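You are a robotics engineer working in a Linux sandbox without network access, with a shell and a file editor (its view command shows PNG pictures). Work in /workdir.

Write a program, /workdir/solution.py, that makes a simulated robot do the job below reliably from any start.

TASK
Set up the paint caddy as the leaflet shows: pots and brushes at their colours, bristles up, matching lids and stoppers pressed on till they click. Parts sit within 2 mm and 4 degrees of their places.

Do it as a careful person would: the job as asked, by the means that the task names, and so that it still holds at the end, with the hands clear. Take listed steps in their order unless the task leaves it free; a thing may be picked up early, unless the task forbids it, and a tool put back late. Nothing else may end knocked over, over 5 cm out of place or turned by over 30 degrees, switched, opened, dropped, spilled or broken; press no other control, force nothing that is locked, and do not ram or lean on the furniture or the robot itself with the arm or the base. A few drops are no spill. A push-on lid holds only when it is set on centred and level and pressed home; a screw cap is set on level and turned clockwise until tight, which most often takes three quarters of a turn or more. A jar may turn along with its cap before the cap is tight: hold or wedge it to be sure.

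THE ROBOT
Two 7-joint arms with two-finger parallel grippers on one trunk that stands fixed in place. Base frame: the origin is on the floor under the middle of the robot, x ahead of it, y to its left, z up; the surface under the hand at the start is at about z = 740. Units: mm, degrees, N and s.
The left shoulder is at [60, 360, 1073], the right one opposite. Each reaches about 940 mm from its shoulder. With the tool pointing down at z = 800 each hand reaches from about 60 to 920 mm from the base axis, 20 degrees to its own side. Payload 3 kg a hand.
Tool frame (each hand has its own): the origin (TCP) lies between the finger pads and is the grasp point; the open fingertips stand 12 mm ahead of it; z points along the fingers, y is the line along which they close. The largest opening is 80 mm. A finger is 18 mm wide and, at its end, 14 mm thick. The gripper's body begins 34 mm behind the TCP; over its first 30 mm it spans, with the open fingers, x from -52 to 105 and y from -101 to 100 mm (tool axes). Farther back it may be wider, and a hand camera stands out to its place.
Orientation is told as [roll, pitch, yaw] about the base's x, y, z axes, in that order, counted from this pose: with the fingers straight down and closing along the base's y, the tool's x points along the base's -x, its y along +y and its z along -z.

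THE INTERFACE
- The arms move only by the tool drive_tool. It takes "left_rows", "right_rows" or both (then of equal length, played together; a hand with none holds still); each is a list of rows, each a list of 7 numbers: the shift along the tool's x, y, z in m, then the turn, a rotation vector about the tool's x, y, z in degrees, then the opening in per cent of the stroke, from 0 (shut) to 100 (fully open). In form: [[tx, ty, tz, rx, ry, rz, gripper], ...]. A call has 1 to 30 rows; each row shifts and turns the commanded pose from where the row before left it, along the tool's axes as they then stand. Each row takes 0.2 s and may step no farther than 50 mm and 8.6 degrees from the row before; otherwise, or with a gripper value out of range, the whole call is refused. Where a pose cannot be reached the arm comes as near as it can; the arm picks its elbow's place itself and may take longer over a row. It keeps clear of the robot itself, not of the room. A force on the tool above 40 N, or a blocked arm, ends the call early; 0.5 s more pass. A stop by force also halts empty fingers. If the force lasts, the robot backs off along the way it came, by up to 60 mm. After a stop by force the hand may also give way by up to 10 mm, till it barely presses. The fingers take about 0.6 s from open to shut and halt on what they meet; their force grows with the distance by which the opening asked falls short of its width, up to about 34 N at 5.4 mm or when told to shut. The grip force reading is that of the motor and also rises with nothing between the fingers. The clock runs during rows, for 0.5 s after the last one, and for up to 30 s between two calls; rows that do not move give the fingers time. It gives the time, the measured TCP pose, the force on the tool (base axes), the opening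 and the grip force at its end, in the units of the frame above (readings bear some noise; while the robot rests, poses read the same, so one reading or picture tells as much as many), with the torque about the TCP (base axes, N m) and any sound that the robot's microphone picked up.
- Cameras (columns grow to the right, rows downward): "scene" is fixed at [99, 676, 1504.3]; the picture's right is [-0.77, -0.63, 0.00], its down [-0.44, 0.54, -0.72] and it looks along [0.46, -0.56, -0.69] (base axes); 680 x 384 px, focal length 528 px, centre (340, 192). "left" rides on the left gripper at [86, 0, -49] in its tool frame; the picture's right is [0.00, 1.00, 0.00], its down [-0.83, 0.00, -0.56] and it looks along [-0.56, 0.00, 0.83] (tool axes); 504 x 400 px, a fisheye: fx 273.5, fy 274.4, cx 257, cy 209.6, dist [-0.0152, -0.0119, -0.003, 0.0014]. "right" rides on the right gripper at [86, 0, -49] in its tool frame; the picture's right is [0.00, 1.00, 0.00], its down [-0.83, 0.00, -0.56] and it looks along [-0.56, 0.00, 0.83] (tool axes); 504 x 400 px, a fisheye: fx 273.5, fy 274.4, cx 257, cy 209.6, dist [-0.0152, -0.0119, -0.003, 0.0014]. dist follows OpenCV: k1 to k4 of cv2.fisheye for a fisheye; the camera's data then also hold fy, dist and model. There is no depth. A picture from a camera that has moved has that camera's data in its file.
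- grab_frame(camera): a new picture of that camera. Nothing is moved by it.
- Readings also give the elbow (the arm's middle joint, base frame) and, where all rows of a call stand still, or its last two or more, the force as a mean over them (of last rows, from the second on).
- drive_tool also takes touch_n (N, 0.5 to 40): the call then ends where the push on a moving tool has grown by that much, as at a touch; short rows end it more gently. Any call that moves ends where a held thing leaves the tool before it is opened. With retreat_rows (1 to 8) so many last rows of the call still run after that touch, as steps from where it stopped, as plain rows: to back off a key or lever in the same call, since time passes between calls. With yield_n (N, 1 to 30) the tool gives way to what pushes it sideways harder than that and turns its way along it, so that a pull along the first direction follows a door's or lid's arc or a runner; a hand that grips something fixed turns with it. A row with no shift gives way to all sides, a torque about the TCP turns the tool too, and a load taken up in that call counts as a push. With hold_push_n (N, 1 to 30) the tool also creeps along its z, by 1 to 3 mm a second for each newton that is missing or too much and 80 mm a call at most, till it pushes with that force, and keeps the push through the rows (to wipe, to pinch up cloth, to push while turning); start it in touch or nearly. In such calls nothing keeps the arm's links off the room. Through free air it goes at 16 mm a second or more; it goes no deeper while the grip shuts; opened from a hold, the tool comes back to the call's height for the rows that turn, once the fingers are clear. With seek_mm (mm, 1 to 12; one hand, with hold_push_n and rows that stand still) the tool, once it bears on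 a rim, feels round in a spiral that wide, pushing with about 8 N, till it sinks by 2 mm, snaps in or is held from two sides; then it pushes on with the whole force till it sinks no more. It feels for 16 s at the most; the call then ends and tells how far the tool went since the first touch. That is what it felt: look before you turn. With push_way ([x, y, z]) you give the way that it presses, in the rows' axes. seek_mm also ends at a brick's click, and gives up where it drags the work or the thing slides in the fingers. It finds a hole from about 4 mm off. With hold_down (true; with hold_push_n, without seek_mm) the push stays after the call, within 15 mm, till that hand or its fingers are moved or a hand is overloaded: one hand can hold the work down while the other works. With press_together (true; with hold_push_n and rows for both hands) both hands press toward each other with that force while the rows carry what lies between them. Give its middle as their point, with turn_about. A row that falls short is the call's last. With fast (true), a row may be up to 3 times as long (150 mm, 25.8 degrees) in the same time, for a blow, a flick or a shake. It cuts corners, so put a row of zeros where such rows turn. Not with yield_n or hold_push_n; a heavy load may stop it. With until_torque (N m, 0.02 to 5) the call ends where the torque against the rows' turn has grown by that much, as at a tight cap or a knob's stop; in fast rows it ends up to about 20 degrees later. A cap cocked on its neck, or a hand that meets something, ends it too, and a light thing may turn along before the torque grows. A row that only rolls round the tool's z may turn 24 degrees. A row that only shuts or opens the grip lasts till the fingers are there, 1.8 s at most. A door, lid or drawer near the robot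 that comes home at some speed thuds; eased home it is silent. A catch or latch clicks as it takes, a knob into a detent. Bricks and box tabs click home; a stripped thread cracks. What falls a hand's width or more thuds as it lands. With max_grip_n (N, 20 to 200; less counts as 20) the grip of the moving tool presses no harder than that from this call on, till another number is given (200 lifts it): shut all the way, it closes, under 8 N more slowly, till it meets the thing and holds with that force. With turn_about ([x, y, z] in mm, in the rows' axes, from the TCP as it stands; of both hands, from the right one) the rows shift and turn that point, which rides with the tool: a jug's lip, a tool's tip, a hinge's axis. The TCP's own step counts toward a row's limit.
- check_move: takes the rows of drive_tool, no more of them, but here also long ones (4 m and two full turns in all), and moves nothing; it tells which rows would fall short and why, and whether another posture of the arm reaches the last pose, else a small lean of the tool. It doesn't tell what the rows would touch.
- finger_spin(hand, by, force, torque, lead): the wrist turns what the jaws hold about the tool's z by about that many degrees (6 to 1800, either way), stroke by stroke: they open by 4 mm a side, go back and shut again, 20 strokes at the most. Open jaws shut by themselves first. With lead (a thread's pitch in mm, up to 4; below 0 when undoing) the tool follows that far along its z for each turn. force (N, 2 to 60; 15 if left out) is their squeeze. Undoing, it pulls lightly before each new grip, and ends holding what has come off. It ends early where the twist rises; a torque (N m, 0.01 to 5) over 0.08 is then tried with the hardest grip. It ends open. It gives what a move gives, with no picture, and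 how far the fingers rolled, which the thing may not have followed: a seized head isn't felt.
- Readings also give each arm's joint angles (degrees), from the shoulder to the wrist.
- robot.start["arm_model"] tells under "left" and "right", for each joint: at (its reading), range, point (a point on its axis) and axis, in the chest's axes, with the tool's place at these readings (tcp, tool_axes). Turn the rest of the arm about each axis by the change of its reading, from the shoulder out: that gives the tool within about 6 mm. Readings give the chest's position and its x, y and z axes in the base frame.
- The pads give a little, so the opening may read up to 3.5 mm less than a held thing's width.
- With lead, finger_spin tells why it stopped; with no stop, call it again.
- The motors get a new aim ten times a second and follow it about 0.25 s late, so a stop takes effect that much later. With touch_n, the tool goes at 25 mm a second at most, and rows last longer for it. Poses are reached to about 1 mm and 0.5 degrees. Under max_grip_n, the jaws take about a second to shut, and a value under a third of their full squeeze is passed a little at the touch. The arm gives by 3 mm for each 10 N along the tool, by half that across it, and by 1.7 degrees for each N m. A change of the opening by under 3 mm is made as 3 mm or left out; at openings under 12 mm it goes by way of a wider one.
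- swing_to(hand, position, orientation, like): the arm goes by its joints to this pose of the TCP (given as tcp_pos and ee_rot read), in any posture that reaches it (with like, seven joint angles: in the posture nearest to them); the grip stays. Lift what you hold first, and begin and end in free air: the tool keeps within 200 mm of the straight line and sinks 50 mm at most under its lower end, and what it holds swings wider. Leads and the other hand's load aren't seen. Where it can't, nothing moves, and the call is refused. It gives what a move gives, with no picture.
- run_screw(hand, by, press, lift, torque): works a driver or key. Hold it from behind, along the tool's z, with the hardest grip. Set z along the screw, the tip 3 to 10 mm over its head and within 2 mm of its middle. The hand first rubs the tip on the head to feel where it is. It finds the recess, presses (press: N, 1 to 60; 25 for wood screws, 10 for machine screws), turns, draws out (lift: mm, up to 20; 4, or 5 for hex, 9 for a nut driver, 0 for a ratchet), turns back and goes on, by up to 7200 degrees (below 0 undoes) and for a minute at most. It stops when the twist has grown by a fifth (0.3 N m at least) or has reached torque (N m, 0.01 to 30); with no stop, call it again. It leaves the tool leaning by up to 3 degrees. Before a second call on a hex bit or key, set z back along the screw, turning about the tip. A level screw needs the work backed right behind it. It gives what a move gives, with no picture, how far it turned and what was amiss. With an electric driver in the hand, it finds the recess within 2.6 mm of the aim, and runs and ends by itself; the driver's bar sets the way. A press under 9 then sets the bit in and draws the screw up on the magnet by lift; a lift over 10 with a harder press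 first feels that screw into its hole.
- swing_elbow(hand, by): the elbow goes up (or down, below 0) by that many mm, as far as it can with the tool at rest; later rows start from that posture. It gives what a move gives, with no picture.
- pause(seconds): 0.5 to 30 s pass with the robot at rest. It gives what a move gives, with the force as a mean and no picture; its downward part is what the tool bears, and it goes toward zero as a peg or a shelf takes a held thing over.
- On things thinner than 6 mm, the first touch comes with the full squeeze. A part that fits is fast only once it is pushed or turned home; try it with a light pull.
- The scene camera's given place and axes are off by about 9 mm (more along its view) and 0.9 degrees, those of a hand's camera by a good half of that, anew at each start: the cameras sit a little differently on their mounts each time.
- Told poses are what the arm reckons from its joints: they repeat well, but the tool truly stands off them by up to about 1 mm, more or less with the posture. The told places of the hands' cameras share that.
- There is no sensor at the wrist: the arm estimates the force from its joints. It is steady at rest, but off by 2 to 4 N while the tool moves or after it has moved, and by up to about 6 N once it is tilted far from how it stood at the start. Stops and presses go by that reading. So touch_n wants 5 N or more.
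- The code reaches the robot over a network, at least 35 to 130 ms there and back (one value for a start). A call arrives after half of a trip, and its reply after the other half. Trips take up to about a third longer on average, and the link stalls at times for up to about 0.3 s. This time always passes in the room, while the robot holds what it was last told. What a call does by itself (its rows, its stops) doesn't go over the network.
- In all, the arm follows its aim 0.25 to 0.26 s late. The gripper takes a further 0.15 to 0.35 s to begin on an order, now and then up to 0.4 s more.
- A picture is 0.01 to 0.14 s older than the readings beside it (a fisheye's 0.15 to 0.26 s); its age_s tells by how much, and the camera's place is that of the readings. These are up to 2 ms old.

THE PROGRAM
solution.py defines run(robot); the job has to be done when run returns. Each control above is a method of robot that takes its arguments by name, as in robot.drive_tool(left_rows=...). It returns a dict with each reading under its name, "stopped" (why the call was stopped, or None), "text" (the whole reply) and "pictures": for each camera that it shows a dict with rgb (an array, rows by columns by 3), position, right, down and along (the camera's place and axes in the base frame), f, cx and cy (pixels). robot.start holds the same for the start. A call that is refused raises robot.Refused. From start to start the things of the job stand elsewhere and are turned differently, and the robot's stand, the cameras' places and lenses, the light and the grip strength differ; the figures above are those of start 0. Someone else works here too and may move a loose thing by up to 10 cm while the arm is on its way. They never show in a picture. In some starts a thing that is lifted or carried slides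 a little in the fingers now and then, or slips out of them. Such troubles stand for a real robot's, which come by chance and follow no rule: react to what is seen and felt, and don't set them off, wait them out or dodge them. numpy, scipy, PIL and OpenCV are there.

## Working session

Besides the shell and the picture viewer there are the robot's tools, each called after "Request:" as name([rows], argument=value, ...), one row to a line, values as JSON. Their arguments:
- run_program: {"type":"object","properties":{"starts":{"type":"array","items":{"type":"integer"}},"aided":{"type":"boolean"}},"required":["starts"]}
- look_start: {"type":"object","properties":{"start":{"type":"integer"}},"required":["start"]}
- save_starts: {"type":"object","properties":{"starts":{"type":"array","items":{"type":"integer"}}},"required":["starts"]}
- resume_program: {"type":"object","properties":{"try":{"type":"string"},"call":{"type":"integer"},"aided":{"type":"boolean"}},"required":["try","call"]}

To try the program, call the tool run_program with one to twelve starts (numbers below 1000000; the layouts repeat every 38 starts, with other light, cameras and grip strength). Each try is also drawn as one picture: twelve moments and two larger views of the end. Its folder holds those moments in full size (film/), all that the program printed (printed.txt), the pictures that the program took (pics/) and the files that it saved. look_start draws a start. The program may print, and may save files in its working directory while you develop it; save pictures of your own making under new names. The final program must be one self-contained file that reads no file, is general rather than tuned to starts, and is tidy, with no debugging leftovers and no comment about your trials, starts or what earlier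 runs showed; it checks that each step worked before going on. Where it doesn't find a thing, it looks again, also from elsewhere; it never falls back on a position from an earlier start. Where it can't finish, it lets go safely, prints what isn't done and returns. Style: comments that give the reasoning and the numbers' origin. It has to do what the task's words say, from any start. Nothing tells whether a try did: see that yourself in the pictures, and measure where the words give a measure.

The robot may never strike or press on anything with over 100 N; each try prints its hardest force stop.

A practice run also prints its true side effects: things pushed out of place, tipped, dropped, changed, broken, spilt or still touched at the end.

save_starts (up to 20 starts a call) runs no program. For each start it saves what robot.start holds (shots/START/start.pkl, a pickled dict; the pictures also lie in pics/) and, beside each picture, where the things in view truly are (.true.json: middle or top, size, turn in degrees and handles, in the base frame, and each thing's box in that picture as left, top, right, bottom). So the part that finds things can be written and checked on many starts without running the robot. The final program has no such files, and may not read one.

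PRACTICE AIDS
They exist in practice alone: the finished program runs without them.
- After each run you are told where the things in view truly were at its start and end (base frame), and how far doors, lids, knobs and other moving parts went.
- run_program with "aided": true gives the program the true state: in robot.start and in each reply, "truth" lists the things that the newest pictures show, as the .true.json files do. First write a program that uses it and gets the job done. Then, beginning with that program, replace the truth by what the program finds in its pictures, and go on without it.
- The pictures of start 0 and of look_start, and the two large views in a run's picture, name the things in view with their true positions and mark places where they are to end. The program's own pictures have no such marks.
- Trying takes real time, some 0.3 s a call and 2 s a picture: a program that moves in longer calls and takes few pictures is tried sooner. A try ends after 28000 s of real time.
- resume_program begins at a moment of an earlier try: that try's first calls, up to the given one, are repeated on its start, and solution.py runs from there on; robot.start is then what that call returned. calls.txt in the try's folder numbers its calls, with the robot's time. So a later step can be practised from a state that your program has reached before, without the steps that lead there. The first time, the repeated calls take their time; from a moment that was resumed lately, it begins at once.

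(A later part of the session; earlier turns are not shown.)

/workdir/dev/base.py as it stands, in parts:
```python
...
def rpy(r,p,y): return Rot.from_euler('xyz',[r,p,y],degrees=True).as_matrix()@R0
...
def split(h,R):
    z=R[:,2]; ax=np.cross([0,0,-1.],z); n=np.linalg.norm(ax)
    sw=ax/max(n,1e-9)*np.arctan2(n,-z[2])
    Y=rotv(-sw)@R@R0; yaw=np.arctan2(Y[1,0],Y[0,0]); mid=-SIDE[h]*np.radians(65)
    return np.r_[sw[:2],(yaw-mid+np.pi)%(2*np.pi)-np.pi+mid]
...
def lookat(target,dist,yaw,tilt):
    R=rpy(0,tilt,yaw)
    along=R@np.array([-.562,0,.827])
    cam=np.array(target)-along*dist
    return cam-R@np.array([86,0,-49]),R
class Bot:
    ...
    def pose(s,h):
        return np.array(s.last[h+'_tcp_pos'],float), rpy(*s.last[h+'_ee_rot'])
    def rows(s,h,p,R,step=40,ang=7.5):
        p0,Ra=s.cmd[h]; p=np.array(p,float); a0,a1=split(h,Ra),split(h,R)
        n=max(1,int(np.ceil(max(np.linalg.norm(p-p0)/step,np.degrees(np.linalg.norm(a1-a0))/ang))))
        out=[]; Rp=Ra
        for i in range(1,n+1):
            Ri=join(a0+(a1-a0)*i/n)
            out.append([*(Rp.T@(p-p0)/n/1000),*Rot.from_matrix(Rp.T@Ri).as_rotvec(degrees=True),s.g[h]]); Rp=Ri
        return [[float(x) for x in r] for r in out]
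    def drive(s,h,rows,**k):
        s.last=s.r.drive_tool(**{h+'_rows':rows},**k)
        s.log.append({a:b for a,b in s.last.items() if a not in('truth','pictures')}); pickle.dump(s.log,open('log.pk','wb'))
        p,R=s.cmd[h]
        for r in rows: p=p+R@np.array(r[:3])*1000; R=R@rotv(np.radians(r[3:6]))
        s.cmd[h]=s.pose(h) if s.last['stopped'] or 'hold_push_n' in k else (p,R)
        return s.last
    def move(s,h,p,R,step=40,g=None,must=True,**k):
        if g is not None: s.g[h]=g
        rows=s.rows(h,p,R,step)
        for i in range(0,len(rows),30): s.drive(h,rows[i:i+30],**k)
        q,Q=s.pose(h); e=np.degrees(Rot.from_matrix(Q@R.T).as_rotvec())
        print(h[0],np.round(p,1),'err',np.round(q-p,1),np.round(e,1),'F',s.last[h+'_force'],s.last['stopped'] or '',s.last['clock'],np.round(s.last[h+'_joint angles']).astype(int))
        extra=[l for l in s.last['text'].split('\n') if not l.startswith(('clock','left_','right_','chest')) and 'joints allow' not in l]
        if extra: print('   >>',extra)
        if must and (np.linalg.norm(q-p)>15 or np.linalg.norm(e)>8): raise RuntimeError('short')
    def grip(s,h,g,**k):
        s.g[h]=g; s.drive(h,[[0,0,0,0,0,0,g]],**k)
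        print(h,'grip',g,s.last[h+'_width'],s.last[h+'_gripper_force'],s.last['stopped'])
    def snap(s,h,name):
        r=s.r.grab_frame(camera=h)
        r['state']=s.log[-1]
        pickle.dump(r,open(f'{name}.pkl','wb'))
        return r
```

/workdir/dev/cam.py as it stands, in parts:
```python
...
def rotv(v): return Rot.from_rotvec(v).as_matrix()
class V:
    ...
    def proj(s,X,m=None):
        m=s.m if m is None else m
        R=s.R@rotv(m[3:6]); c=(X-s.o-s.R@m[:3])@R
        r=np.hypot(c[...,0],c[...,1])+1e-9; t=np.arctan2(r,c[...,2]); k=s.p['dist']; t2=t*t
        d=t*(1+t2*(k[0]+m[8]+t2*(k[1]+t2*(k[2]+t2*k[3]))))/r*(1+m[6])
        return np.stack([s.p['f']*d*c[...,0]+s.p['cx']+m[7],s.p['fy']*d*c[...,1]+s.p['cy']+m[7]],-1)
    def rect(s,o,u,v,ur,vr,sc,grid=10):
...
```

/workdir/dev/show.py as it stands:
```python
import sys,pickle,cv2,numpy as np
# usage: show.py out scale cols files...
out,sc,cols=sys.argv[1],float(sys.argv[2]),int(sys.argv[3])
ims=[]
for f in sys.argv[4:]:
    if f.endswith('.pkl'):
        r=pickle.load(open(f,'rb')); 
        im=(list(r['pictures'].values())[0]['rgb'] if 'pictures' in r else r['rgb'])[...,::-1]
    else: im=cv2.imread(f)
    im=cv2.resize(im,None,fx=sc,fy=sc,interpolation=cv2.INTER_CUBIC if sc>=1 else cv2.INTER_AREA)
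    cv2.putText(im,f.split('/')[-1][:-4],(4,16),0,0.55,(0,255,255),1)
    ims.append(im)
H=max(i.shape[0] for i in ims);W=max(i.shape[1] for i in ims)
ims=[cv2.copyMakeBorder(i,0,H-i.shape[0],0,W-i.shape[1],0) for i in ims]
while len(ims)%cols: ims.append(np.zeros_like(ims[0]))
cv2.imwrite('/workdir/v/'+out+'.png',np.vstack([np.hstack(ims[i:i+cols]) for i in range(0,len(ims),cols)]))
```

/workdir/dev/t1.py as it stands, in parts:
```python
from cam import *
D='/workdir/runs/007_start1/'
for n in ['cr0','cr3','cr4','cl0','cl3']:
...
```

View /workdir/v/a.png

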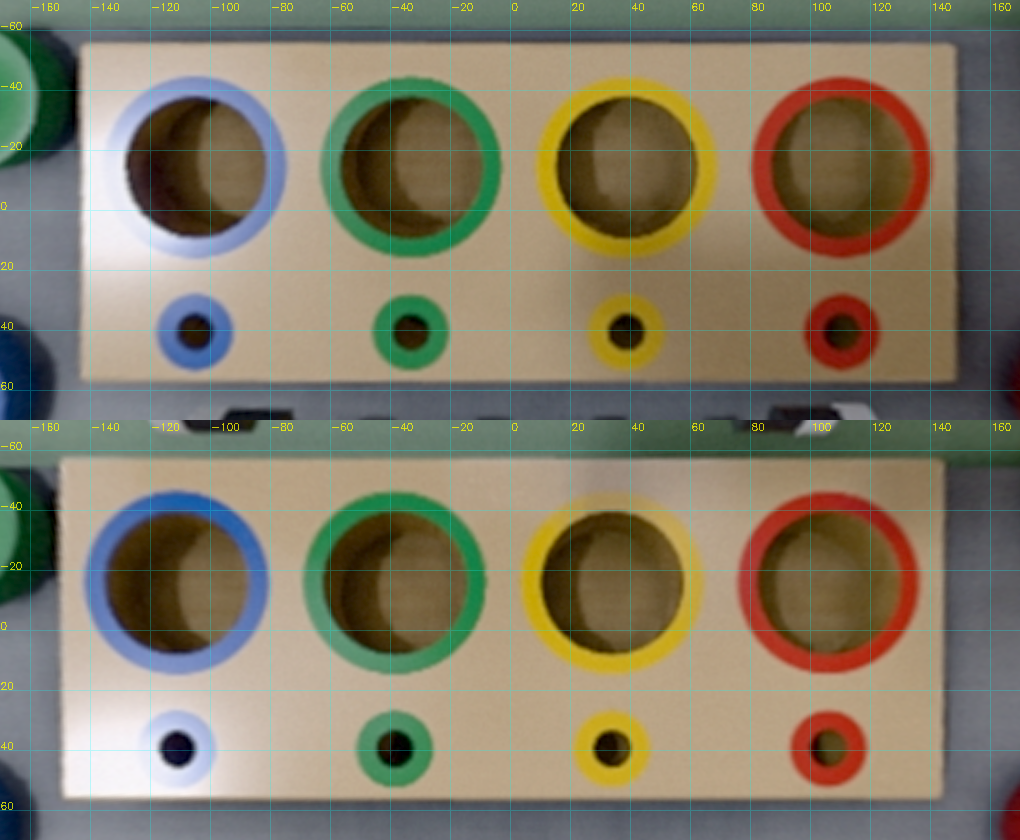

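```bash
cd /workdir; cat > dev/t2.py <<'E'
from cam import *
import sys
np.set_printoptions(suppress=True,precision=3,linewidth=150)
D='/workdir/runs/007_start1/'
def model(g):
    pitch,xb,xs,rb,rs,wb,ws=g
    C=[]
    for i in range(4):
        y=(i-1.5)*pitch
        C+=[(xb,y,rb,0),(xb,y,wb,1),(xs,y,rs,0),(xs,y,ws,1)]
    return np.array(C)
ang=np.linspace(0,2*np.pi,48,endpoint=False); U=np.stack([np.cos(ang),np.sin(ang),0*ang],1)
def pts(c,g):
    C=model(g); P=np.c_[C[:,:2],0*C[:,0]][:,None]+C[:,2,None,None]*U
    R=rotv(c[3:]); return (P.reshape(-1,3)@R.T+c[:3]),np.tile(U,(16,1))@R.T
def edges(v,c,g,m,w):
    X,N=pts(c,g); T=np.cross(N,[0,0,1]); a=v.proj(X,m); t=v.proj(X+.1*T,m)-a; n=np.c_[t[:,1],-t[:,0]]; n/=np.linalg.norm(n,axis=1)[:,None]
    s=np.arange(-w-1,w+1.01,.25); P=a[:,None]+s[None,:,None]*n[:,None]
    im=cv2.GaussianBlur(v.rgb.astype('f4'),(0,0),0.8)
    if LIN: im=(im/255)**2.2*255
    pr=np.stack([map_coordinates(im[...,k],[P[...,1],P[...,0]],order=1) for k in range(3)],-1)
    gr=np.linalg.norm(pr[:,8:]-pr[:,:-8],axis=-1); j=gr.argmax(1); ok=(j>0)&(j<gr.shape[1]-1)&(gr.max(1)>(15 if not LIN else 6))&(a[:,1]<290)&(a[:,1]>5)&(a[:,0]>5)&(a[:,0]<498)
    wt=np.clip(gr-0.7*gr.max(1)[:,None],0,None); off=(wt*s[4:-4]).sum(1)/(wt.sum(1)+1e-9)
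    return a+off[:,None]*n,n,ok
LIN=0
for mode in ['cam','tool']:
 for pre,m0 in [('cr',[0,0,0]),('cl',[0,0,0])]:
  for free in (0,1):
    vs=[V(D+f'{pre}{k}.pkl') for k in range(7)]
    if mode=='tool':
        Rm=vs[0].tR.T@vs[0].R
        for v in vs: v.o=v.tp+v.tR@[86,0,-49]; v.R=v.tR@Rm
    elif not free: print([np.round(v.o-v.tp-v.tR@[86,0,-49],1).tolist() for v in vs])
    x=np.r_[580,105,776,0,0,0, 76,-15,43,25.,6.3,32,13.3, np.zeros(9)]
    if pre=='cr': x[15]=-10
    for w in [8,6,4,3,2,2,2]:
        E=[edges(v,x[:6],x[6:13],x[13:],w) for v in vs]
        def res(x):
            X,_=pts(x[:6],x[6:13]); r=[((v.proj(X,x[13:])-e)*n).sum(1)[ok] for v,(e,n,ok) in zip(vs,E)]
            return np.r_[np.concatenate(r),(x[7]+15)*10,x[19:]*([1e4,1e2,1e4] if not free or w>4 else [1,1e2,1]),(x[6:13]-[76,-15,43,25.,6.3,32,13.3])*(30 if w>4 else 0)]
        x=least_squares(res,x,loss='cauchy',f_scale=.5 if w<4 else 1.5,x_scale='jac',max_nfev=15).x
    r=res(x); print(mode,pre,free,'caddy',x[:3],np.degrees(x[3:6]),'geo',x[6:13],'\n   mount',x[13:16],np.degrees(x[16:19]),x[19:],'med',np.median(abs(r)).round(3))
    if not free: pickle.dump(x[13:],open(f'/workdir/dev/m_{mode}_{pre}.pk','wb'))
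E
python3 dev/t2.py
```

```text
[[0.1, 1.1, 0.0], [0.5, 0.5, -0.2], [0.5, 0.7, 0.0], [0.4, 0.7, -0.1], [0.2, 1.5, 0.4], [0.4, 0.7, -0.1], [0.5, 0.7, -0.2]]
cam cr 0 caddy [579.292 105.126 777.764] [ 0.056 -0.129  2.613] geo [ 75.511 -15.     42.595  24.925   6.472  31.744  13.31 ] 
   mount [ -5.535   0.53  -11.017] [-0.167  0.994 -2.597] [-0.     1.327  0.   ] med 0.351
cam cr 1 caddy [579.163 105.122 777.99 ] [ 0.1   -0.158  2.584] geo [ 76.233 -15.     43.15   25.161   6.532  32.049  13.432] 
   mount [ -5.604   0.733 -10.705] [-0.047  0.942 -2.576] [-0.013  0.997  0.007] med 0.343
[[0.2, -0.9, 0.8], [0.0, -1.0, 0.8], [0.1, -1.2, 0.8], [-0.0, -1.0, 0.8], [0.3, -1.1, 0.4], [0.0, -0.9, 0.8], [-0.3, -1.2, 0.2]]
cam cl 0 caddy [578.855 103.769 776.87 ] [ 0.009  0.016 -0.583] geo [ 76.644 -15.     43.49   25.322   6.591  32.232  13.547] 
   mount [ 2.716 -2.752 -1.776] [ 0.636 -0.266  0.699] [-0.  0. -0.] med 0.256
cam cl 1 caddy [578.72  103.731 777.11 ] [ 0.014 -0.038 -0.507] geo [ 77.306 -15.     43.97   25.536   6.65   32.506  13.657] 
   mount [ 2.667 -2.651 -1.582] [ 0.672 -0.251  0.626] [-0.011  0.     0.005] med 0.253
tool cr 0 caddy [579.109 104.592 778.256] [ 0.082 -0.129  1.906] geo [ 75.292 -15.     42.496  24.863   6.462  31.682  13.285] 
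   mount [ -4.908   0.742 -11.003] [ 0.075  0.434 -1.835] [-0.  0.  0.] med 0.272
tool cr 1 caddy [579.012 104.553 778.663] [ 0.137 -0.155  1.92 ] geo [ 75.996 -15.     43.045  25.101   6.52   31.976  13.407] 
   mount [ -5.068   1.039 -10.819] [ 0.143  0.475 -1.854] [-0.013  0.     0.008] med 0.27
tool cl 0 caddy [578.882 105.009 775.251] [ 0.112 -0.057 -0.687] geo [ 76.11  -15.     43.067  25.14    6.544  31.999  13.434] 
   mount [ 2.576 -3.555  0.455] [ 0.541 -0.193  0.814] [-0.  0. -0.] med 0.229
tool cl 1 caddy [578.923 105.015 775.228] [ 0.11  -0.053 -0.706] geo [ 75.935 -15.     42.914  25.082   6.534  31.923  13.41 ] 
   mount [ 2.57  -3.605  0.786] [ 0.523 -0.192  0.833] [ 0.002  0.    -0.003] med 0.227
```

```bash
cd /workdir; cat > dev/t3.py <<'E'
import pickle,numpy as np,cv2
ims=[]
for i in [2,3,5,8,9,12,13,15,17,19,22,26,27,29,32,35]:
    s=pickle.load(open(f'/workdir/shots/{i}/start.pkl','rb'))
    im=s['pictures']['left' if i%2 else 'right']['rgb'][:330,:,::-1].copy(); cv2.putText(im,str(i),(5,25),0,0.9,(0,255,255),2)
    ims.append(cv2.resize(im,None,fx=.8,fy=.8,interpolation=cv2.INTER_AREA))
cv2.imwrite('/workdir/v/a.png',np.vstack([np.hstack(ims[i:i+4]) for i in range(0,16,4)]))
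S=[pickle.load(open(f'/workdir/shots/{i}/start.pkl','rb')) for i in range(38)]
print({(p['f'],p['cx'],p['cy']) for s in S for k,p in s['pictures'].items() if k!='scene'})
for h in('left','right'):
    P=np.array([s[h+'_tcp_pos'] for s in S]); print(P.min(0),P.max(0),{tuple(s[h+'_ee_rot']) for s in S})
    print(np.ptp([s['pictures'][h]['position']-s[h+'_tcp_pos'] for s in S],axis=0))
print({tuple(s['chest position']) for s in S})
E
python3 dev/t3.py | cut -c1-600
```

```text
{(273.5, 257.0, 209.6)}
[448.9 139.9 995.7] [ 654.7  466.7 1100.5] {(0.1, 0.1, 0.0), (0.0, -0.1, 0.0), (0.0, 0.0, -0.1), (0.2, 0.0, -0.1), (0.0, 0.1, -0.1), (-0.1, 0.0, 0.0), (0.0, 0.0, 0.0), (0.0, 0.1, 0.0), (0.0, 0.0, 0.1), (0.0, 0.1, 0.1), (-0.1, -0.1, 0.1), (0.1, -0.2, -0.1)}
[2.3 2.4 1.3]
[ 406.2 -369.   999.2] [ 657.8  -44.1 1101.3] {(0.0, 0.0, -0.1), (0.0, 0.1, -0.1), (0.1, 0.0, 0.1), (0.0, -0.1, 0.1), (0.0, 0.0, 0.0), (0.0, 0.0, 0.1), (0.0, 0.1, 0.1), (0.0, -0.1, -0.2), (0.1, 0.0, -0.1), (-0.1, 0.0, -0.2), (0.0, 0.1, -0.2)}
[2.1 2.8 0.8]
{(0.1, -0.0, 1073.0), (0.1, 0.1, 1073.1), (-0.1, -0.0, 1073.0), (-0.0, 0.1, 1073.0), (-0.1, 0.1, 1073.1), (0.1, 0.1, 1073.0), (0.1, -0.1, 1072.9), (0.1, -0.2, 1073.0), (-0.2, 0.2, 1073.1), (-0.1, -0.2, 1073.0), (0.0, 0.0, 1072.9), (-0.1, -0.1, 1073.1), (0.1, -0.1, 1073.1), (0.0, -0.1, 1073.0), (-0.0, 0.0, 1073.1), (-0.1, 0.0, 1072.9), (-0.1, -0.1, 1073.0), (-0.0, 0.2, 1073.2), (-0.0, 0.1, 1072.9), (0.0, -0.2, 1072.9), (-0.0, -0.1, 1072.8), (0.1, -0.1, 1073.0), (0.2, -0.1, 1073.0), (-0.1, -0.1, 1072.8), (0.1, 0.1, 1072.9), (0.0, 0.1, 1073.1)}
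```

View /workdir/v/a.png

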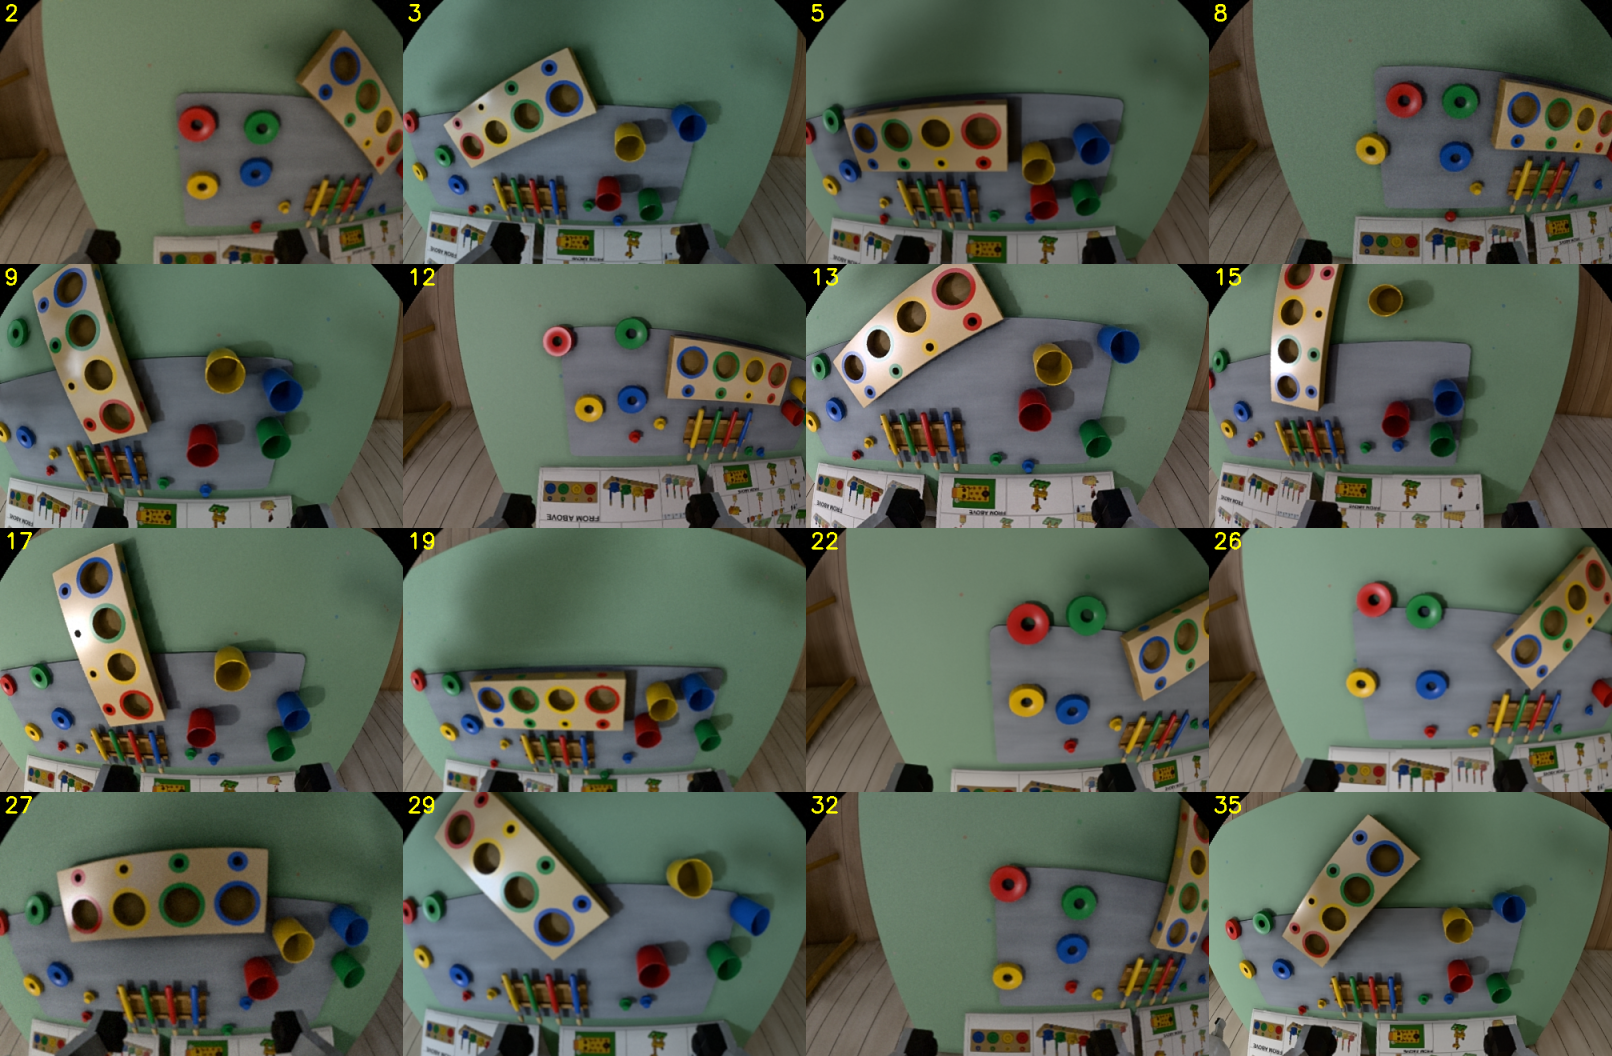

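```bash
cd /workdir; python3 - <<'E'
s=open('dev/base.py').read()
s=s.replace("rows=s.rows(h,p,R,step)\n","rows=s.rows(h,p,R,step)\n        if not k: rows+=[[0,0,0,0,0,0,s.g[h]]]*2\n")
s=s.replace("""print(h[0],np.round(p,1),'err',np.round(q-p,1),np.round(e,1),'F',s.last[h+'_force'],s.last['stopped'] or '',s.last['clock'],np.round(s.last[h+'_joint angles']).astype(int))""","""if k or s.last['stopped'] or np.linalg.norm(q-p)>3: print(h[0],np.round(p,1),'at',q,np.round(e,1),'F',s.last[h+'_force'],'w',s.last[h+'_width'],(s.last['stopped'] or '')[:90],s.last['clock'])""")
s=s.replace("if must and","if must and not k and")
s+='''    def tr(s,name,near):
        T=[t for t in s.r.grab_frame(camera='scene')['truth'] if name in t['name']]
        t=min(T,key=lambda t:np.linalg.norm(np.array(t['centre'])-near)); print('   TRUE',t['name'],t['centre'],t['tilt'],t['foot_top_z'])
    def say(s,h):
        print('   ',s.pose(h)[0],s.last[h+'_force'],s.last[h+'_width'],[l for l in s.last['text'].split('\\n') if not l.startswith(('clock','left_','right_','chest')) and 'joints allow' not in l],[k for k in s.last if not k.startswith(('clock','left_','right_','chest','text','truth','pictures','stopped'))])
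'''
open('dev/base.py','w').write(s)
E
cat > dev/e3.py <<'E'
PARK={'left':[400,480,1000],'right':[400,-480,1000]}
def run(robot):
    b=Bot(robot); D=rpy(0,0,0)
    def pick(h,x,y,z,R,g):
        b.move(h,[x,y,900],R,g=g); b.move(h,[x,y,z],R,step=25); b.grip(h,0); b.move(h,[x,y,900],R)
    def show(h,nm,dz):
        o='left' if h=='right' else 'right'; s=SIDE[h]
        b.move(h,[520,100*s,980],rpy(0,0,-90*s))
        b.move(o,*lookat([520,100*s,980-dz],165,90*s,-56)); b.snap(o,nm+'_side'); b.snap(h,nm+'_own')
        b.move(h,[520,100*s,1000],rpy(0,0,-90*s)@rotv([0,-0.9,0])); b.snap(o,nm+'_under')
        b.move(o,PARK[o],D); b.move(h,[520,100*s,980],D)
    def press(h,f,n=10,**k):
        b.drive(h,[[0,0,0,0,0,0,b.g[h]]]*n,hold_push_n=f,**k); print('press',f); b.say(h)
    b.move('right',PARK['right'],D)
    # calibration views with translations
    for h,s in (('left',1),('right',-1)):
        for k,(x,y,z,yaw,tilt) in enumerate([(540,170*(s>0)+40*(s<0),900,0,0),(600,20*(s>0)-40*(s<0),900,0,15),(470,90,930,0,-15),(580,100,890,-90*s,0),(560,90,890,-170*s,15),(590,100,880,0,22)]):
            b.move(h,[x,y,z],rpy(0,tilt,yaw)); b.snap(h,f'c{h[0]}{k}')
        b.move(h,PARK[h],D)
    Y=rpy(0,0,-90)
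    for i,(px,py,hy,dx) in enumerate([(616,429,-9,0),(720,408,67,2),(525,342,143,3.5)]):
        pick('left',px,py,795,D,100)
        if i==0: show('left','pot',20)
        b.move('left',[564+dx,hy,900],Y); b.snap('left',f'pothover{i}'); b.move('left',[564+dx,hy,832],Y)
        b.move('left',[564+dx,hy,790],Y,step=5,touch_n=8); b.tr('pot',[564,hy,780])
        b.grip('left',90); b.move('left',[564,hy,900],Y); b.snap('left',f'potin{i}'); b.tr('pot',[564,hy,780])
    b.move('left',PARK['left'],D)
    Y=rpy(0,0,90)
    for i,(px,py,hy,dx) in enumerate([(655,-117,-9,0),(539,-105,67,2)]):
        R=D if i==0 else rpy(0,0,80)
        pick('right',px,py,761,R,95)
        if i==0: show('right','lid',8)
        b.move('right',[564,hy+dx,890],Y); b.snap('right',f'lidhover{i}'); b.move('right',[564,hy+dx,835],Y)
        b.move('right',[564,hy+dx,805],Y,step=5,touch_n=6); b.tr('lid',[564,hy,810])
        for f in (10,20,30): press('right',f)
        b.tr('lid',[564,hy,810])
        b.grip('right',95); b.move('right',[564,hy,890],Y); b.snap('right',f'lidon{i}'); b.tr('lid',[564,hy,810])
    for i,(px,py,hy,dx) in enumerate([(741,-85,-9,0),(806,-19,67,2)]):
        if i==1: break
        pick('right',px,py,772.5,D,50)
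        if i==0: show('right','stop',12)
        b.move('right',[564,hy+dx,890],Y); b.snap('right',f'stophover{i}'); b.move('right',[564,hy+dx,845],Y)
        b.move('right',[564,hy+dx,805],Y,step=5,touch_n=6); b.tr('stop',[564,hy,810])
        for f in (10,20,30): press('right',f)
        b.grip('right',50); b.move('right',[564,hy,890],Y); b.snap('right',f'stopon{i}'); b.tr('stop',[564,hy,810])
    b.move('right',PARK['right'],D)
    pick('left',739,128,768,D,40); b.snap('left','brush_own'); b.tr('brush',[739,128,900])
    b.move('left',[520,100,980],D); b.move('right',*lookat([520,100,980],240,90,-56)); b.snap('right','brush_side')
    b.move('right',PARK['right'],D)
    b.move('left',[739,128,900],D); b.move('left',[739,128,769],D); b.grip('left',40); b.move('left',[739,128,900],D)
E
cat dev/base.py dev/e3.py > solution.py
```

```text
(no output)
```

Request:
run_program(starts=[1], aided=true)

```text
start 1: the program crashed; ended at 193 s after 115 calls; force stops 1, the hardest at 86 N; side effects: none; picture: runs/008_start1/film.png
truly, at the start (base frame, mm): paint caddy middle [580.0, 105.0, 761.0], turned -90.0 degrees; non-spill pot middle [655.0, 327.0, 775.0], turned -90.0 degrees; chubby brush middle [739.0, 128.0, 764.0], turned -90.0 degrees; non-spill pot middle [525.0, 342.0, 775.0], turned -123.0 degrees; chubby brush middle [739.0, 36.0, 764.0], turned -90.0 degrees; non-spill pot middle [720.0, 408.0, 775.0], turned -48.0 degrees; chubby brush middle [739.0, 82.0, 764.0], turned -90.0 degrees; non-spill pot middle [616.0, 429.0, 775.0], turned 115.0 degrees; chubby brush middle [739.0, 174.0, 764.0], turned -90.0 degrees; funnel lid middle [545.0, -223.0, 753.0], turned -115.0 degrees; pot stopper middle [741.0, -85.0, 758.0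], turned 85.0 degrees; funnel lid middle [708.0, -257.0, 753.0], turned -88.0 degrees; pot stopper middle [806.0, -19.0, 758.0], turned -29.0 degrees; funnel lid middle [539.0, -105.0, 753.0], turned 117.0 degrees; pot stopper middle [798.0, 266.0, 758.0], turned 53.0 degrees; funnel lid middle [655.0, -117.0, 753.0], turned 0.0 degrees
truly, at the end (base frame, mm): paint caddy middle [581.0, 106.0, 761.0], turned -90.0 degrees; non-spill pot middle [655.0, 327.0, 775.0], turned -90.0 degrees; chubby brush middle [740.0, 128.0, 764.0], turned -90.0 degrees; non-spill pot middle [562.0, 149.0, 794.0], turned 156.0 degrees; chubby brush middle [740.0, 36.0, 764.0], turned -90.0 degrees; non-spill pot middle [566.0, 67.0, 783.0], turned -140.0 degrees; chubby brush middle [740.0, 82.0, 764.0], turned -90.0 degrees; non-spill pot middle [566.0, -9.0, 783.0], turned 23.0 degrees; chubby brush middle [740.0, 174.0, 764.0], turned -90.0 degrees; funnel lid middle [545.0, -223.0, 753.0], turned -115.0 degrees; pot stopper middle [741.0, -85.0, 758.0], turned 85.0 degrees; funnel lid middle [708.0, -257.0, 753.0], turned -88.0 degrees; pot stopper middle [806.0, -19.0, 758.0], turned -29.0 degrees; funnel lid middle [566.0, 76.0, 815.0], turned 126.0 degrees; pot stopper middle [798.0, 266.0, 758.0], turned 53.0 degrees; funnel lid middle [566.0, -9.0, 808.0], turned 90.0 degrees
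[-0.1 -0.1  0.1] F [-1.6, -0.8, -0.7] w 76.4  171.1
r [ 539 -105  761] at [ 538.7 -107.7  758.1] [-0.1 -0.1  0.2] F [0.0, -0.7, -1.3] w 76.4 stopped in row 8 (right hand): the force on the tool passed its limit at 86 N (the reading 173.1
   >> ['stops so far: 1, the hardest at 86 N', 'stopped in row 8 (right hand): the force on the tool passed its limit at 86 N (the readings are from after the stop); the commanded pose is now the measured one']
right grip 0 56.6 33.6 None
   >> ['stops so far: 1, the hardest at 86 N']
   >> ['stops so far: 1, the hardest at 86 N']
   >> ['stops so far: 1, the hardest at 86 N']
r [564  69 805] at [565.1  70.4 824.4] [0. 0. 0.] F [-0.5, -1.4, 0.6] w 56.4 stopped in row 5 (right hand): the force on the tool changed by as much as was asked; the  181.6
   >> ['stops so far: 1, the hardest at 86 N', "stopped in row 5 (right hand): the force on the tool changed by as much as was asked; the commanded pose now lies on the row's line, as far along as the tool got"]
   TRUE funnel lid [565.0, 73.0, 820.0] 1 [811.0, 828.0]
press 10
    [564.9  70.7 824.1] [-2.2, -2.1, 9.7] 56.4 ['stops so far: 1, the hardest at 86 N'] ["right joints allow a turn about the tool's z of", 'stops so far']
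press 20
    [566.2  71.4 823.2] [-2.5, -1.3, 19.8] 56.4 ['stops so far: 1, the hardest at 86 N'] ["right joints allow a turn about the tool's z of", 'stops so far']
press 30
    [565.7  73.4 816.9] [-4.9, 1.0, 29.9] 56.4 ['stops so far: 1, the hardest at 86 N'] ["right joints allow a turn about the tool's z of", 'stops so far']
   TRUE funnel lid [566.0, 76.0, 815.0] 26 [791.0, 839.0]
right grip 95 76.4 0.0 None
r [564  67 890] at [563.6  63.9 873.7] [-0.4  0.8 -0. ] F [-1.8, 0.3, -1.9] w 76.4  192.9
   >> ['stops so far: 1, the hardest at 86 N']
Traceback (most recent call last):
  File "solution.py", line 97, in run
    b.grip('right',95); b.move('right',[564,hy,890],Y); b.snap('right',f'lidon{i}'); b.tr('lid',[564,hy,810])
                        ~~~~~~^^^^^^^^^^^^^^^^^^^^^^^^
  File "solution.py", line 47, in move
    if must and not k and (np.linalg.norm(q-p)>15 or np.linalg.norm(e)>8): raise RuntimeError('short')
                                                                           ^^^^^^^^^^^^^^^^^^^^^^^^^^^
RuntimeError: short
```

```bash
cd /workdir; D=$(ls -d runs/*_start1 | tail -1); echo $D; cut -c1-330 $D/printed.txt
```

```text
runs/008_start1
left grip 0 51.8 34.0 None
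l [564  -9 790] at [564.6  -8.2 802.5] [ 0.1 -0.1  0.3] F [-1.4, 2.3, 3.1] w 51.8 stopped in row 8 (left hand): the force on the tool changed by as much as was asked; the c 82.0
   >> ["stopped in row 8 (left hand): the force on the tool changed by as much as was asked; the commanded pose now lies on the row's line, as far along as the tool got"]
   TRUE non-spill pot [565.0, -8.0, 783.0] 0 [754.0, 812.0]
left grip 90 71.8 0.1 None
   TRUE non-spill pot [565.0, -8.0, 783.0] 0 [754.0, 812.0]
left grip 0 51.5 34.3 None
l [566  67 790] at [565.5  66.7 802.1] [-0.1  0.2 -0.4] F [-2.1, -0.3, 3.3] w 51.5 stopped in row 8 (left hand): the force on the tool changed by as much as was asked; the c 100.9
   >> ["stopped in row 8 (left hand): the force on the tool changed by as much as was asked; the commanded pose now lies on the row's line, as far along as the tool got"]
   TRUE non-spill pot [565.0, 68.0, 783.0] 0 [754.0, 812.0]
left grip 90 71.5 0.0 None
   TRUE non-spill pot [565.0, 68.0, 783.0] 0 [754.0, 812.0]
left grip 0 50.8 33.7 None
l [567.5 143.  790. ] at [567.3 143.2 824.2] [-0.4 -0.   0.4] F [-3.1, 0.5, 1.3] w 50.8 stopped in row 4 (left hand): the force on the tool changed by as much as was asked; the c 118.7
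   >> ["stopped in row 4 (left hand): the force on the tool changed by as much as was asked; the commanded pose now lies on the row's line, as far along as the tool got"]
   TRUE non-spill pot [568.0, 142.0, 805.0] 0 [776.0, 834.0]
left grip 90 71.8 0.0 None
   TRUE non-spill pot [562.0, 149.0, 794.0] 21 [754.0, 834.0]
right grip 0 57.0 33.9 None
r [564  -9 805] at [564.9 -10.  827.6] [-0.1 -0.1 -0.3] F [-0.6, 0.3, -1.0] w 57.0 stopped in row 4 (right hand): the force on the tool changed by as much as was asked; the  158.1
   >> ["stopped in row 4 (right hand): the force on the tool changed by as much as was asked; the commanded pose now lies on the row's line, as far along as the tool got"]
   TRUE funnel lid [565.0, -11.0, 819.0] 0 [812.0, 827.0]
press 10
    [565.3  -9.7 820.6] [-1.2, -0.8, 9.4] 57.0 [] ["right joints allow a turn about the tool's z of"]
press 20
    [565.8  -9.5 820.3] [-2.9, -2.8, 19.7] 57.0 [] ["right joints allow a turn about the tool's z of"]
press 30
    [565.6  -8.3 810.3] [-3.1, 1.1, 20.0] 57.3 ['heard: snap'] ["right joints allow a turn about the tool's z of", 'heard']
   TRUE funnel lid [566.0, -9.0, 807.0] 0 [800.0, 815.0]
right grip 95 76.4 0.0 None
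r [564  -9 890] at [563.1 -10.7 880.4] [-0.2  0.2  0.2] F [0.3, -0.7, -1.1] w 76.4  169.4
   TRUE funnel lid [566.0, -9.0, 808.0] 0 [800.0, 815.0]
r [ 539 -105  900] at [ 538.4 -106.9  890.1] [-0.1 -0.1  0.1] F [-1.6, -0.8, -0.7] w 76.4  171.1
r [ 539 -105  761] at [ 538.7 -107.7  758.1] [-0.1 -0.1  0.2] F [0.0, -0.7, -1.3] w 76.4 stopped in row 8 (right hand): the force on the tool passed its limit at 86 N (the reading 173.1
   >> ['stops so far: 1, the hardest at 86 N', 'stopped in row 8 (right hand): the force on the tool passed its limit at 86 N (the readings are from after the stop); the commanded pose is now the measured one']
right grip 0 56.6 33.6 None
   >> ['stops so far: 1, the hardest at 86 N']
   >> ['stops so far: 1, the hardest at 86 N']
   >> ['stops so far: 1, the hardest at 86 N']
r [564  69 805] at [565.1  70.4 824.4] [0. 0. 0.] F [-0.5, -1.4, 0.6] w 56.4 stopped in row 5 (right hand): the force on the tool changed by as much as was asked; the  181.6
   >> ['stops so far: 1, the hardest at 86 N', "stopped in row 5 (right hand): the force on the tool changed by as much as was asked; the commanded pose now lies on the row's line, as far along as the tool got"]
   TRUE funnel lid [565.0, 73.0, 820.0] 1 [811.0, 828.0]
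press 10
    [564.9  70.7 824.1] [-2.2, -2.1, 9.7] 56.4 ['stops so far: 1, the hardest at 86 N'] ["right joints allow a turn about the tool's z of", 'stops so far']
press 20
    [566.2  71.4 823.2] [-2.5, -1.3, 19.8] 56.4 ['stops so far: 1, the hardest at 86 N'] ["right joints allow a turn about the tool's z of", 'stops so far']
press 30
    [565.7  73.4 816.9] [-4.9, 1.0, 29.9] 56.4 ['stops so far: 1, the hardest at 86 N'] ["right joints allow a turn about the tool's z of", 'stops so far']
   TRUE funnel lid [566.0, 76.0, 815.0] 26 [791.0, 839.0]
right grip 95 76.4 0.0 None
r [564  67 890] at [563.6  63.9 873.7] [-0.4  0.8 -0. ] F [-1.8, 0.3, -1.9] w 76.4  192.9
   >> ['stops so far: 1, the hardest at 86 N']
Traceback (most recent call last):
  File "solution.py", line 97, in run
    b.grip('right',95); b.move('right',[564,hy,890],Y); b.snap('right',f'lidon{i}'); b.tr('lid',[564,hy,810])
                        ~~~~~~^^^^^^^^^^^^^^^^^^^^^^^^
  File "solution.py", line 47, in move
    if must and not k and (np.linalg.norm(q-p)>15 or np.linalg.norm(e)>8): raise RuntimeError('short')
                                                                           ^^^^^^^^^^^^^^^^^^^^^^^^^^^
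RuntimeError: short
```

```bash
cd /workdir; python3 - <<'E'
s=open('dev/t2.py').read()
s=s.replace("007_start1","008_start1").replace("range(7)","range(6)").replace("max_nfev=15","max_nfev=40")
s=s.replace("    elif not free: print","    elif 0: print")
open('dev/t2.py','w').write(s)
E
python3 dev/t2.py; ls runs/008_start1/*.pkl | xargs -n1 basename | tr '\n' ' '; D=runs/008_start1; python3 dev/show.py a 1.0 3 $D/{pot_side,pot_under,pot_own,lid_side,lid_under,lid_own,pothover1,lidhover0,lidon0}.pkl
```

```text
cam cr 0 caddy [579.442 105.568 775.481] [-0.139  0.047  0.171] geo [ 75.853 -15.     42.998  25.026   6.439  31.899  13.338] 
   mount [-2.909 -0.136 -9.912] [ 0.101 -0.058 -0.229] [0.    0.    0.003] med 0.143
cam cr 1 caddy [579.45  105.551 775.489] [-0.134  0.062  0.173] geo [ 75.846 -15.     43.     25.025   6.441  31.897  13.338] 
   mount [ -2.973  -0.221 -10.581] [ 0.075 -0.042 -0.228] [0.003 0.    0.001] med 0.141
cam cl 0 caddy [580.36  104.761 778.15 ] [-0.096 -0.663 -1.801] geo [ 76.675 -15.     43.615  28.835  10.014  28.836  10.014] 
   mount [ 3.372  0.712 -2.472] [ 0.713 -0.957  1.791] [-0.  0. -0.] med 0.518
cam cl 1 caddy [580.42  104.959 778.97 ] [-0.101 -0.762 -1.634] geo [ 76.493 -15.     43.499  28.773   9.976  28.773   9.976] 
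   mount [ 3.216 -0.363 -3.45 ] [ 0.356 -0.885  1.605] [ 0.006 -0.    -0.009] med 0.505
tool cr 0 caddy [578.996 104.927 775.467] [-0.038 -0.069  0.108] geo [ 76.069 -15.     43.139  25.094   6.459  31.992  13.385] 
   mount [ -2.608  -0.784 -10.419] [-0.083 -0.102 -0.12 ] [0. 0. 0.] med 0.152
tool cr 1 caddy [579.008 104.916 775.446] [-0.043 -0.048  0.105] geo [ 76.068 -15.     43.155  25.094   6.459  31.993  13.384] 
   mount [ -2.715  -0.828 -11.097] [-0.095 -0.076 -0.114] [ 0.003 -0.    -0.001] med 0.149
tool cl 0 caddy [579.137 104.949 775.488] [ 0.03  -0.154 -0.293] geo [ 76.072 -15.     43.203  25.142   6.475  32.045  13.423] 
   mount [ 2.489 -4.088  0.293] [ 0.258 -0.126  0.459] [-0. -0. -0.] med 0.178
tool cl 1 caddy [579.152 104.965 775.567] [ 0.034 -0.128 -0.286] geo [ 76.065 -15.     43.194  25.14    6.471  32.042  13.417] 
   mount [ 2.501 -4.26  -0.64 ] [ 0.195 -0.125  0.452] [ 0.006 -0.    -0.006] med 0.17
cl0.pkl cl1.pkl cl2.pkl cl3.pkl cl4.pkl cl5.pkl cr0.pkl cr1.pkl cr2.pkl cr3.pkl cr4.pkl cr5.pkl lid_own.pkl lid_side.pkl lid_under.pkl lidhover0.pkl lidhover1.pkl lidon0.pkl pot_own.pkl pot_side.pkl pot_under.pkl pothover0.pkl pothover1.pkl pothover2.pkl potin0.pkl potin1.pkl potin2.pkl 
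```

View /workdir/v/a.png

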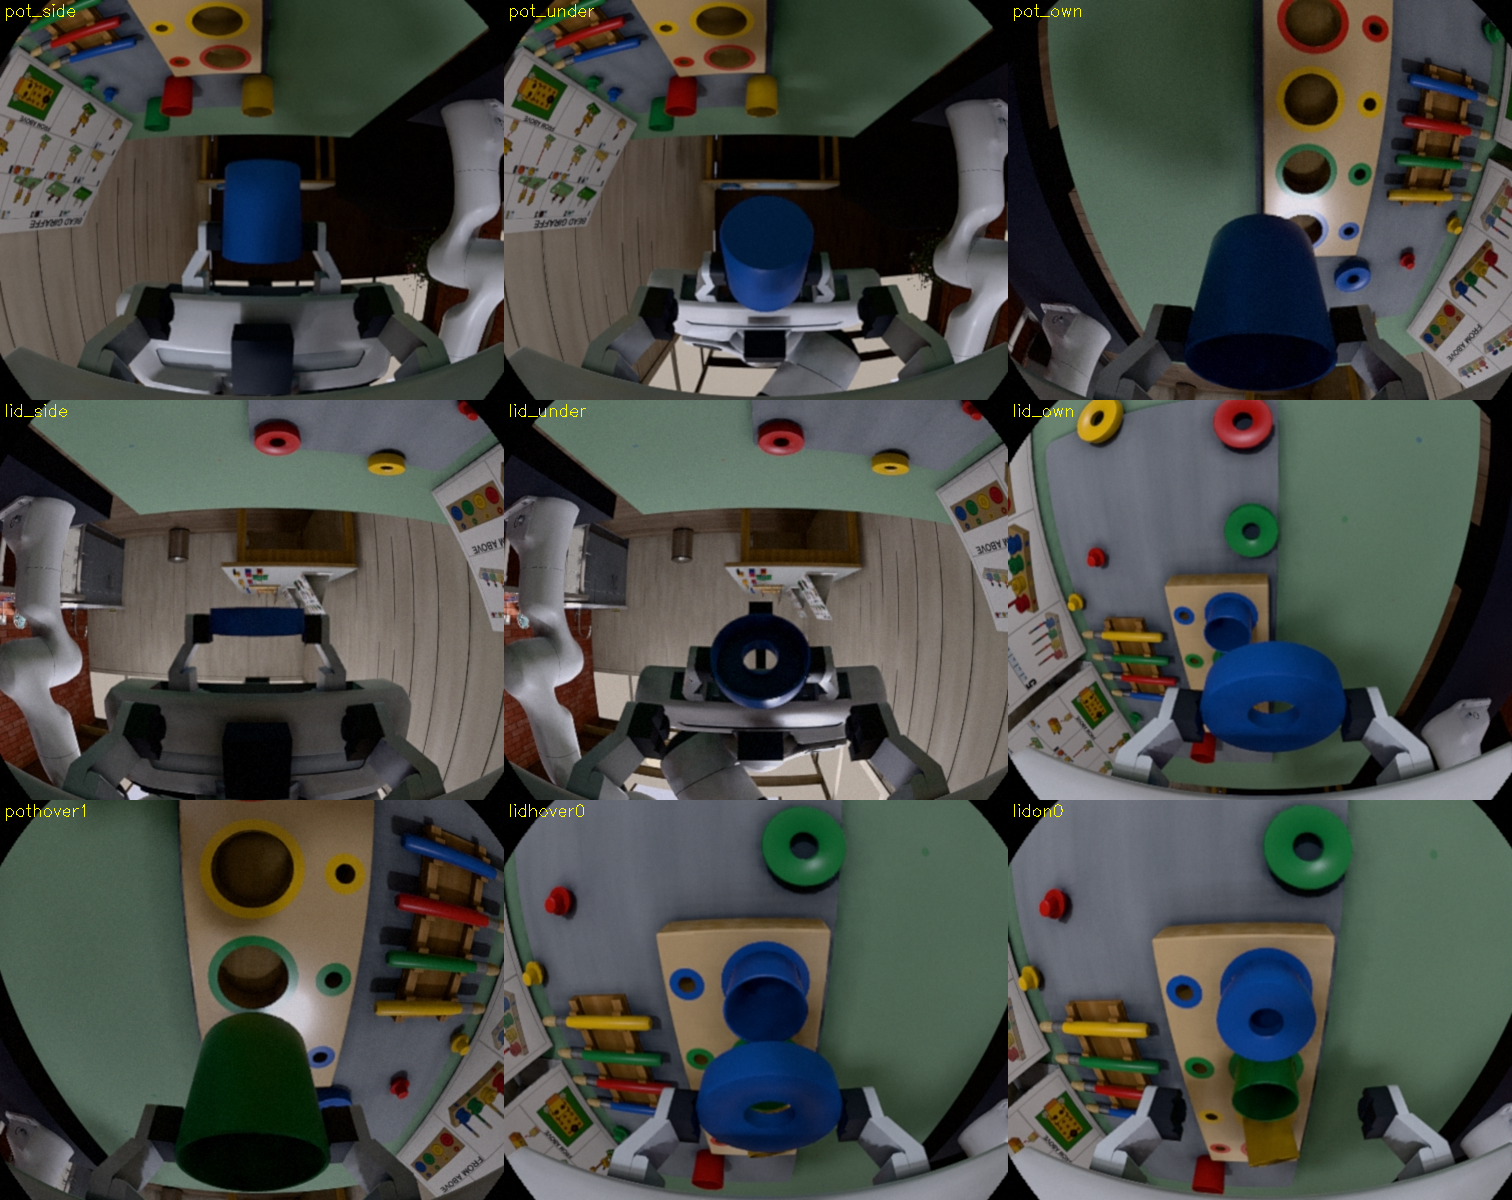

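```bash
cd /workdir; cat >> dev/cam.py <<'E'
def VT(f):
    v=V(f); Rm=Rot.from_matrix(np.array([[0,1,0],[-.827,0,-.562],[-.562,0,.827]]).T).as_matrix()
    v.o=v.tp+v.tR@[86,0,-49]; v.R=v.tR@Rm; v.m=pickle.load(open(f'/workdir/dev/m_tool_c{v.h[0]}.pk','rb')); return v
def other(v):
    o='left' if v.h=='right' else 'right'; return np.array(v.st[o+'_tcp_pos']),rpy(*v.st[o+'_ee_rot'])
E
cat > dev/t4.py <<'E'
from cam import *
D='/workdir/runs/008_start1/'; D7='/workdir/runs/007_start1/'
def hv(f,u,ur,vr,sc,off=(0,0,0),g=10):
    v=VT(f); p,R=other(v); return v.rect(p+R@off,R[:,u],R[:,2],ur,vr,sc,g)
a=[hv(D+'pot_side.pkl',1,(-60,60),(-45,55),5),hv(D+'lid_side.pkl',1,(-60,60),(-45,55),5)]
b=[hv(D7+'h9.pkl',0,(-80,120),(-140,26.6),3),hv(D7+'h7.pkl',1,(-110,110),(-140,26.6),3)[:,30:630]]
cv2.imwrite('/workdir/v/a.png',np.vstack([np.hstack(a),np.hstack(b)[:500]]))
v=VT(D7+'stop0.pkl'); v1=VT(D7+'stop2.pkl'); v2=VT(D+'lid_side.pkl')
def side(v,c,sc=8):
    d=np.array(c)-v.o; d/=np.linalg.norm(d); u=np.cross([0,0,1],d); u/=np.linalg.norm(u); w=np.cross(u,d); print(np.degrees(np.arccos(-d[2])))
    return v.rect(c,u,-w if w[2]>0 else w,(-25,25),(-25,25),sc,10)
r=[side(VT(D7+f'stop{k}.pkl'),[741,-85,758]) for k in (0,2)]+[side(VT(D7+'lid2.pkl'),[741,-85,758])]
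q=VT(D7+'br0.pkl').rect([739,105,764.5],[1,0,0],[0,1,0],(-90,110),(-50,35),6,10)
cv2.imwrite('/workdir/v/b.png',np.vstack([np.hstack(r),q[:,:1200]]))
E
python3 dev/t4.py
```

```text
28.940379518430717
48.76929642995651
61.31791259814513
```

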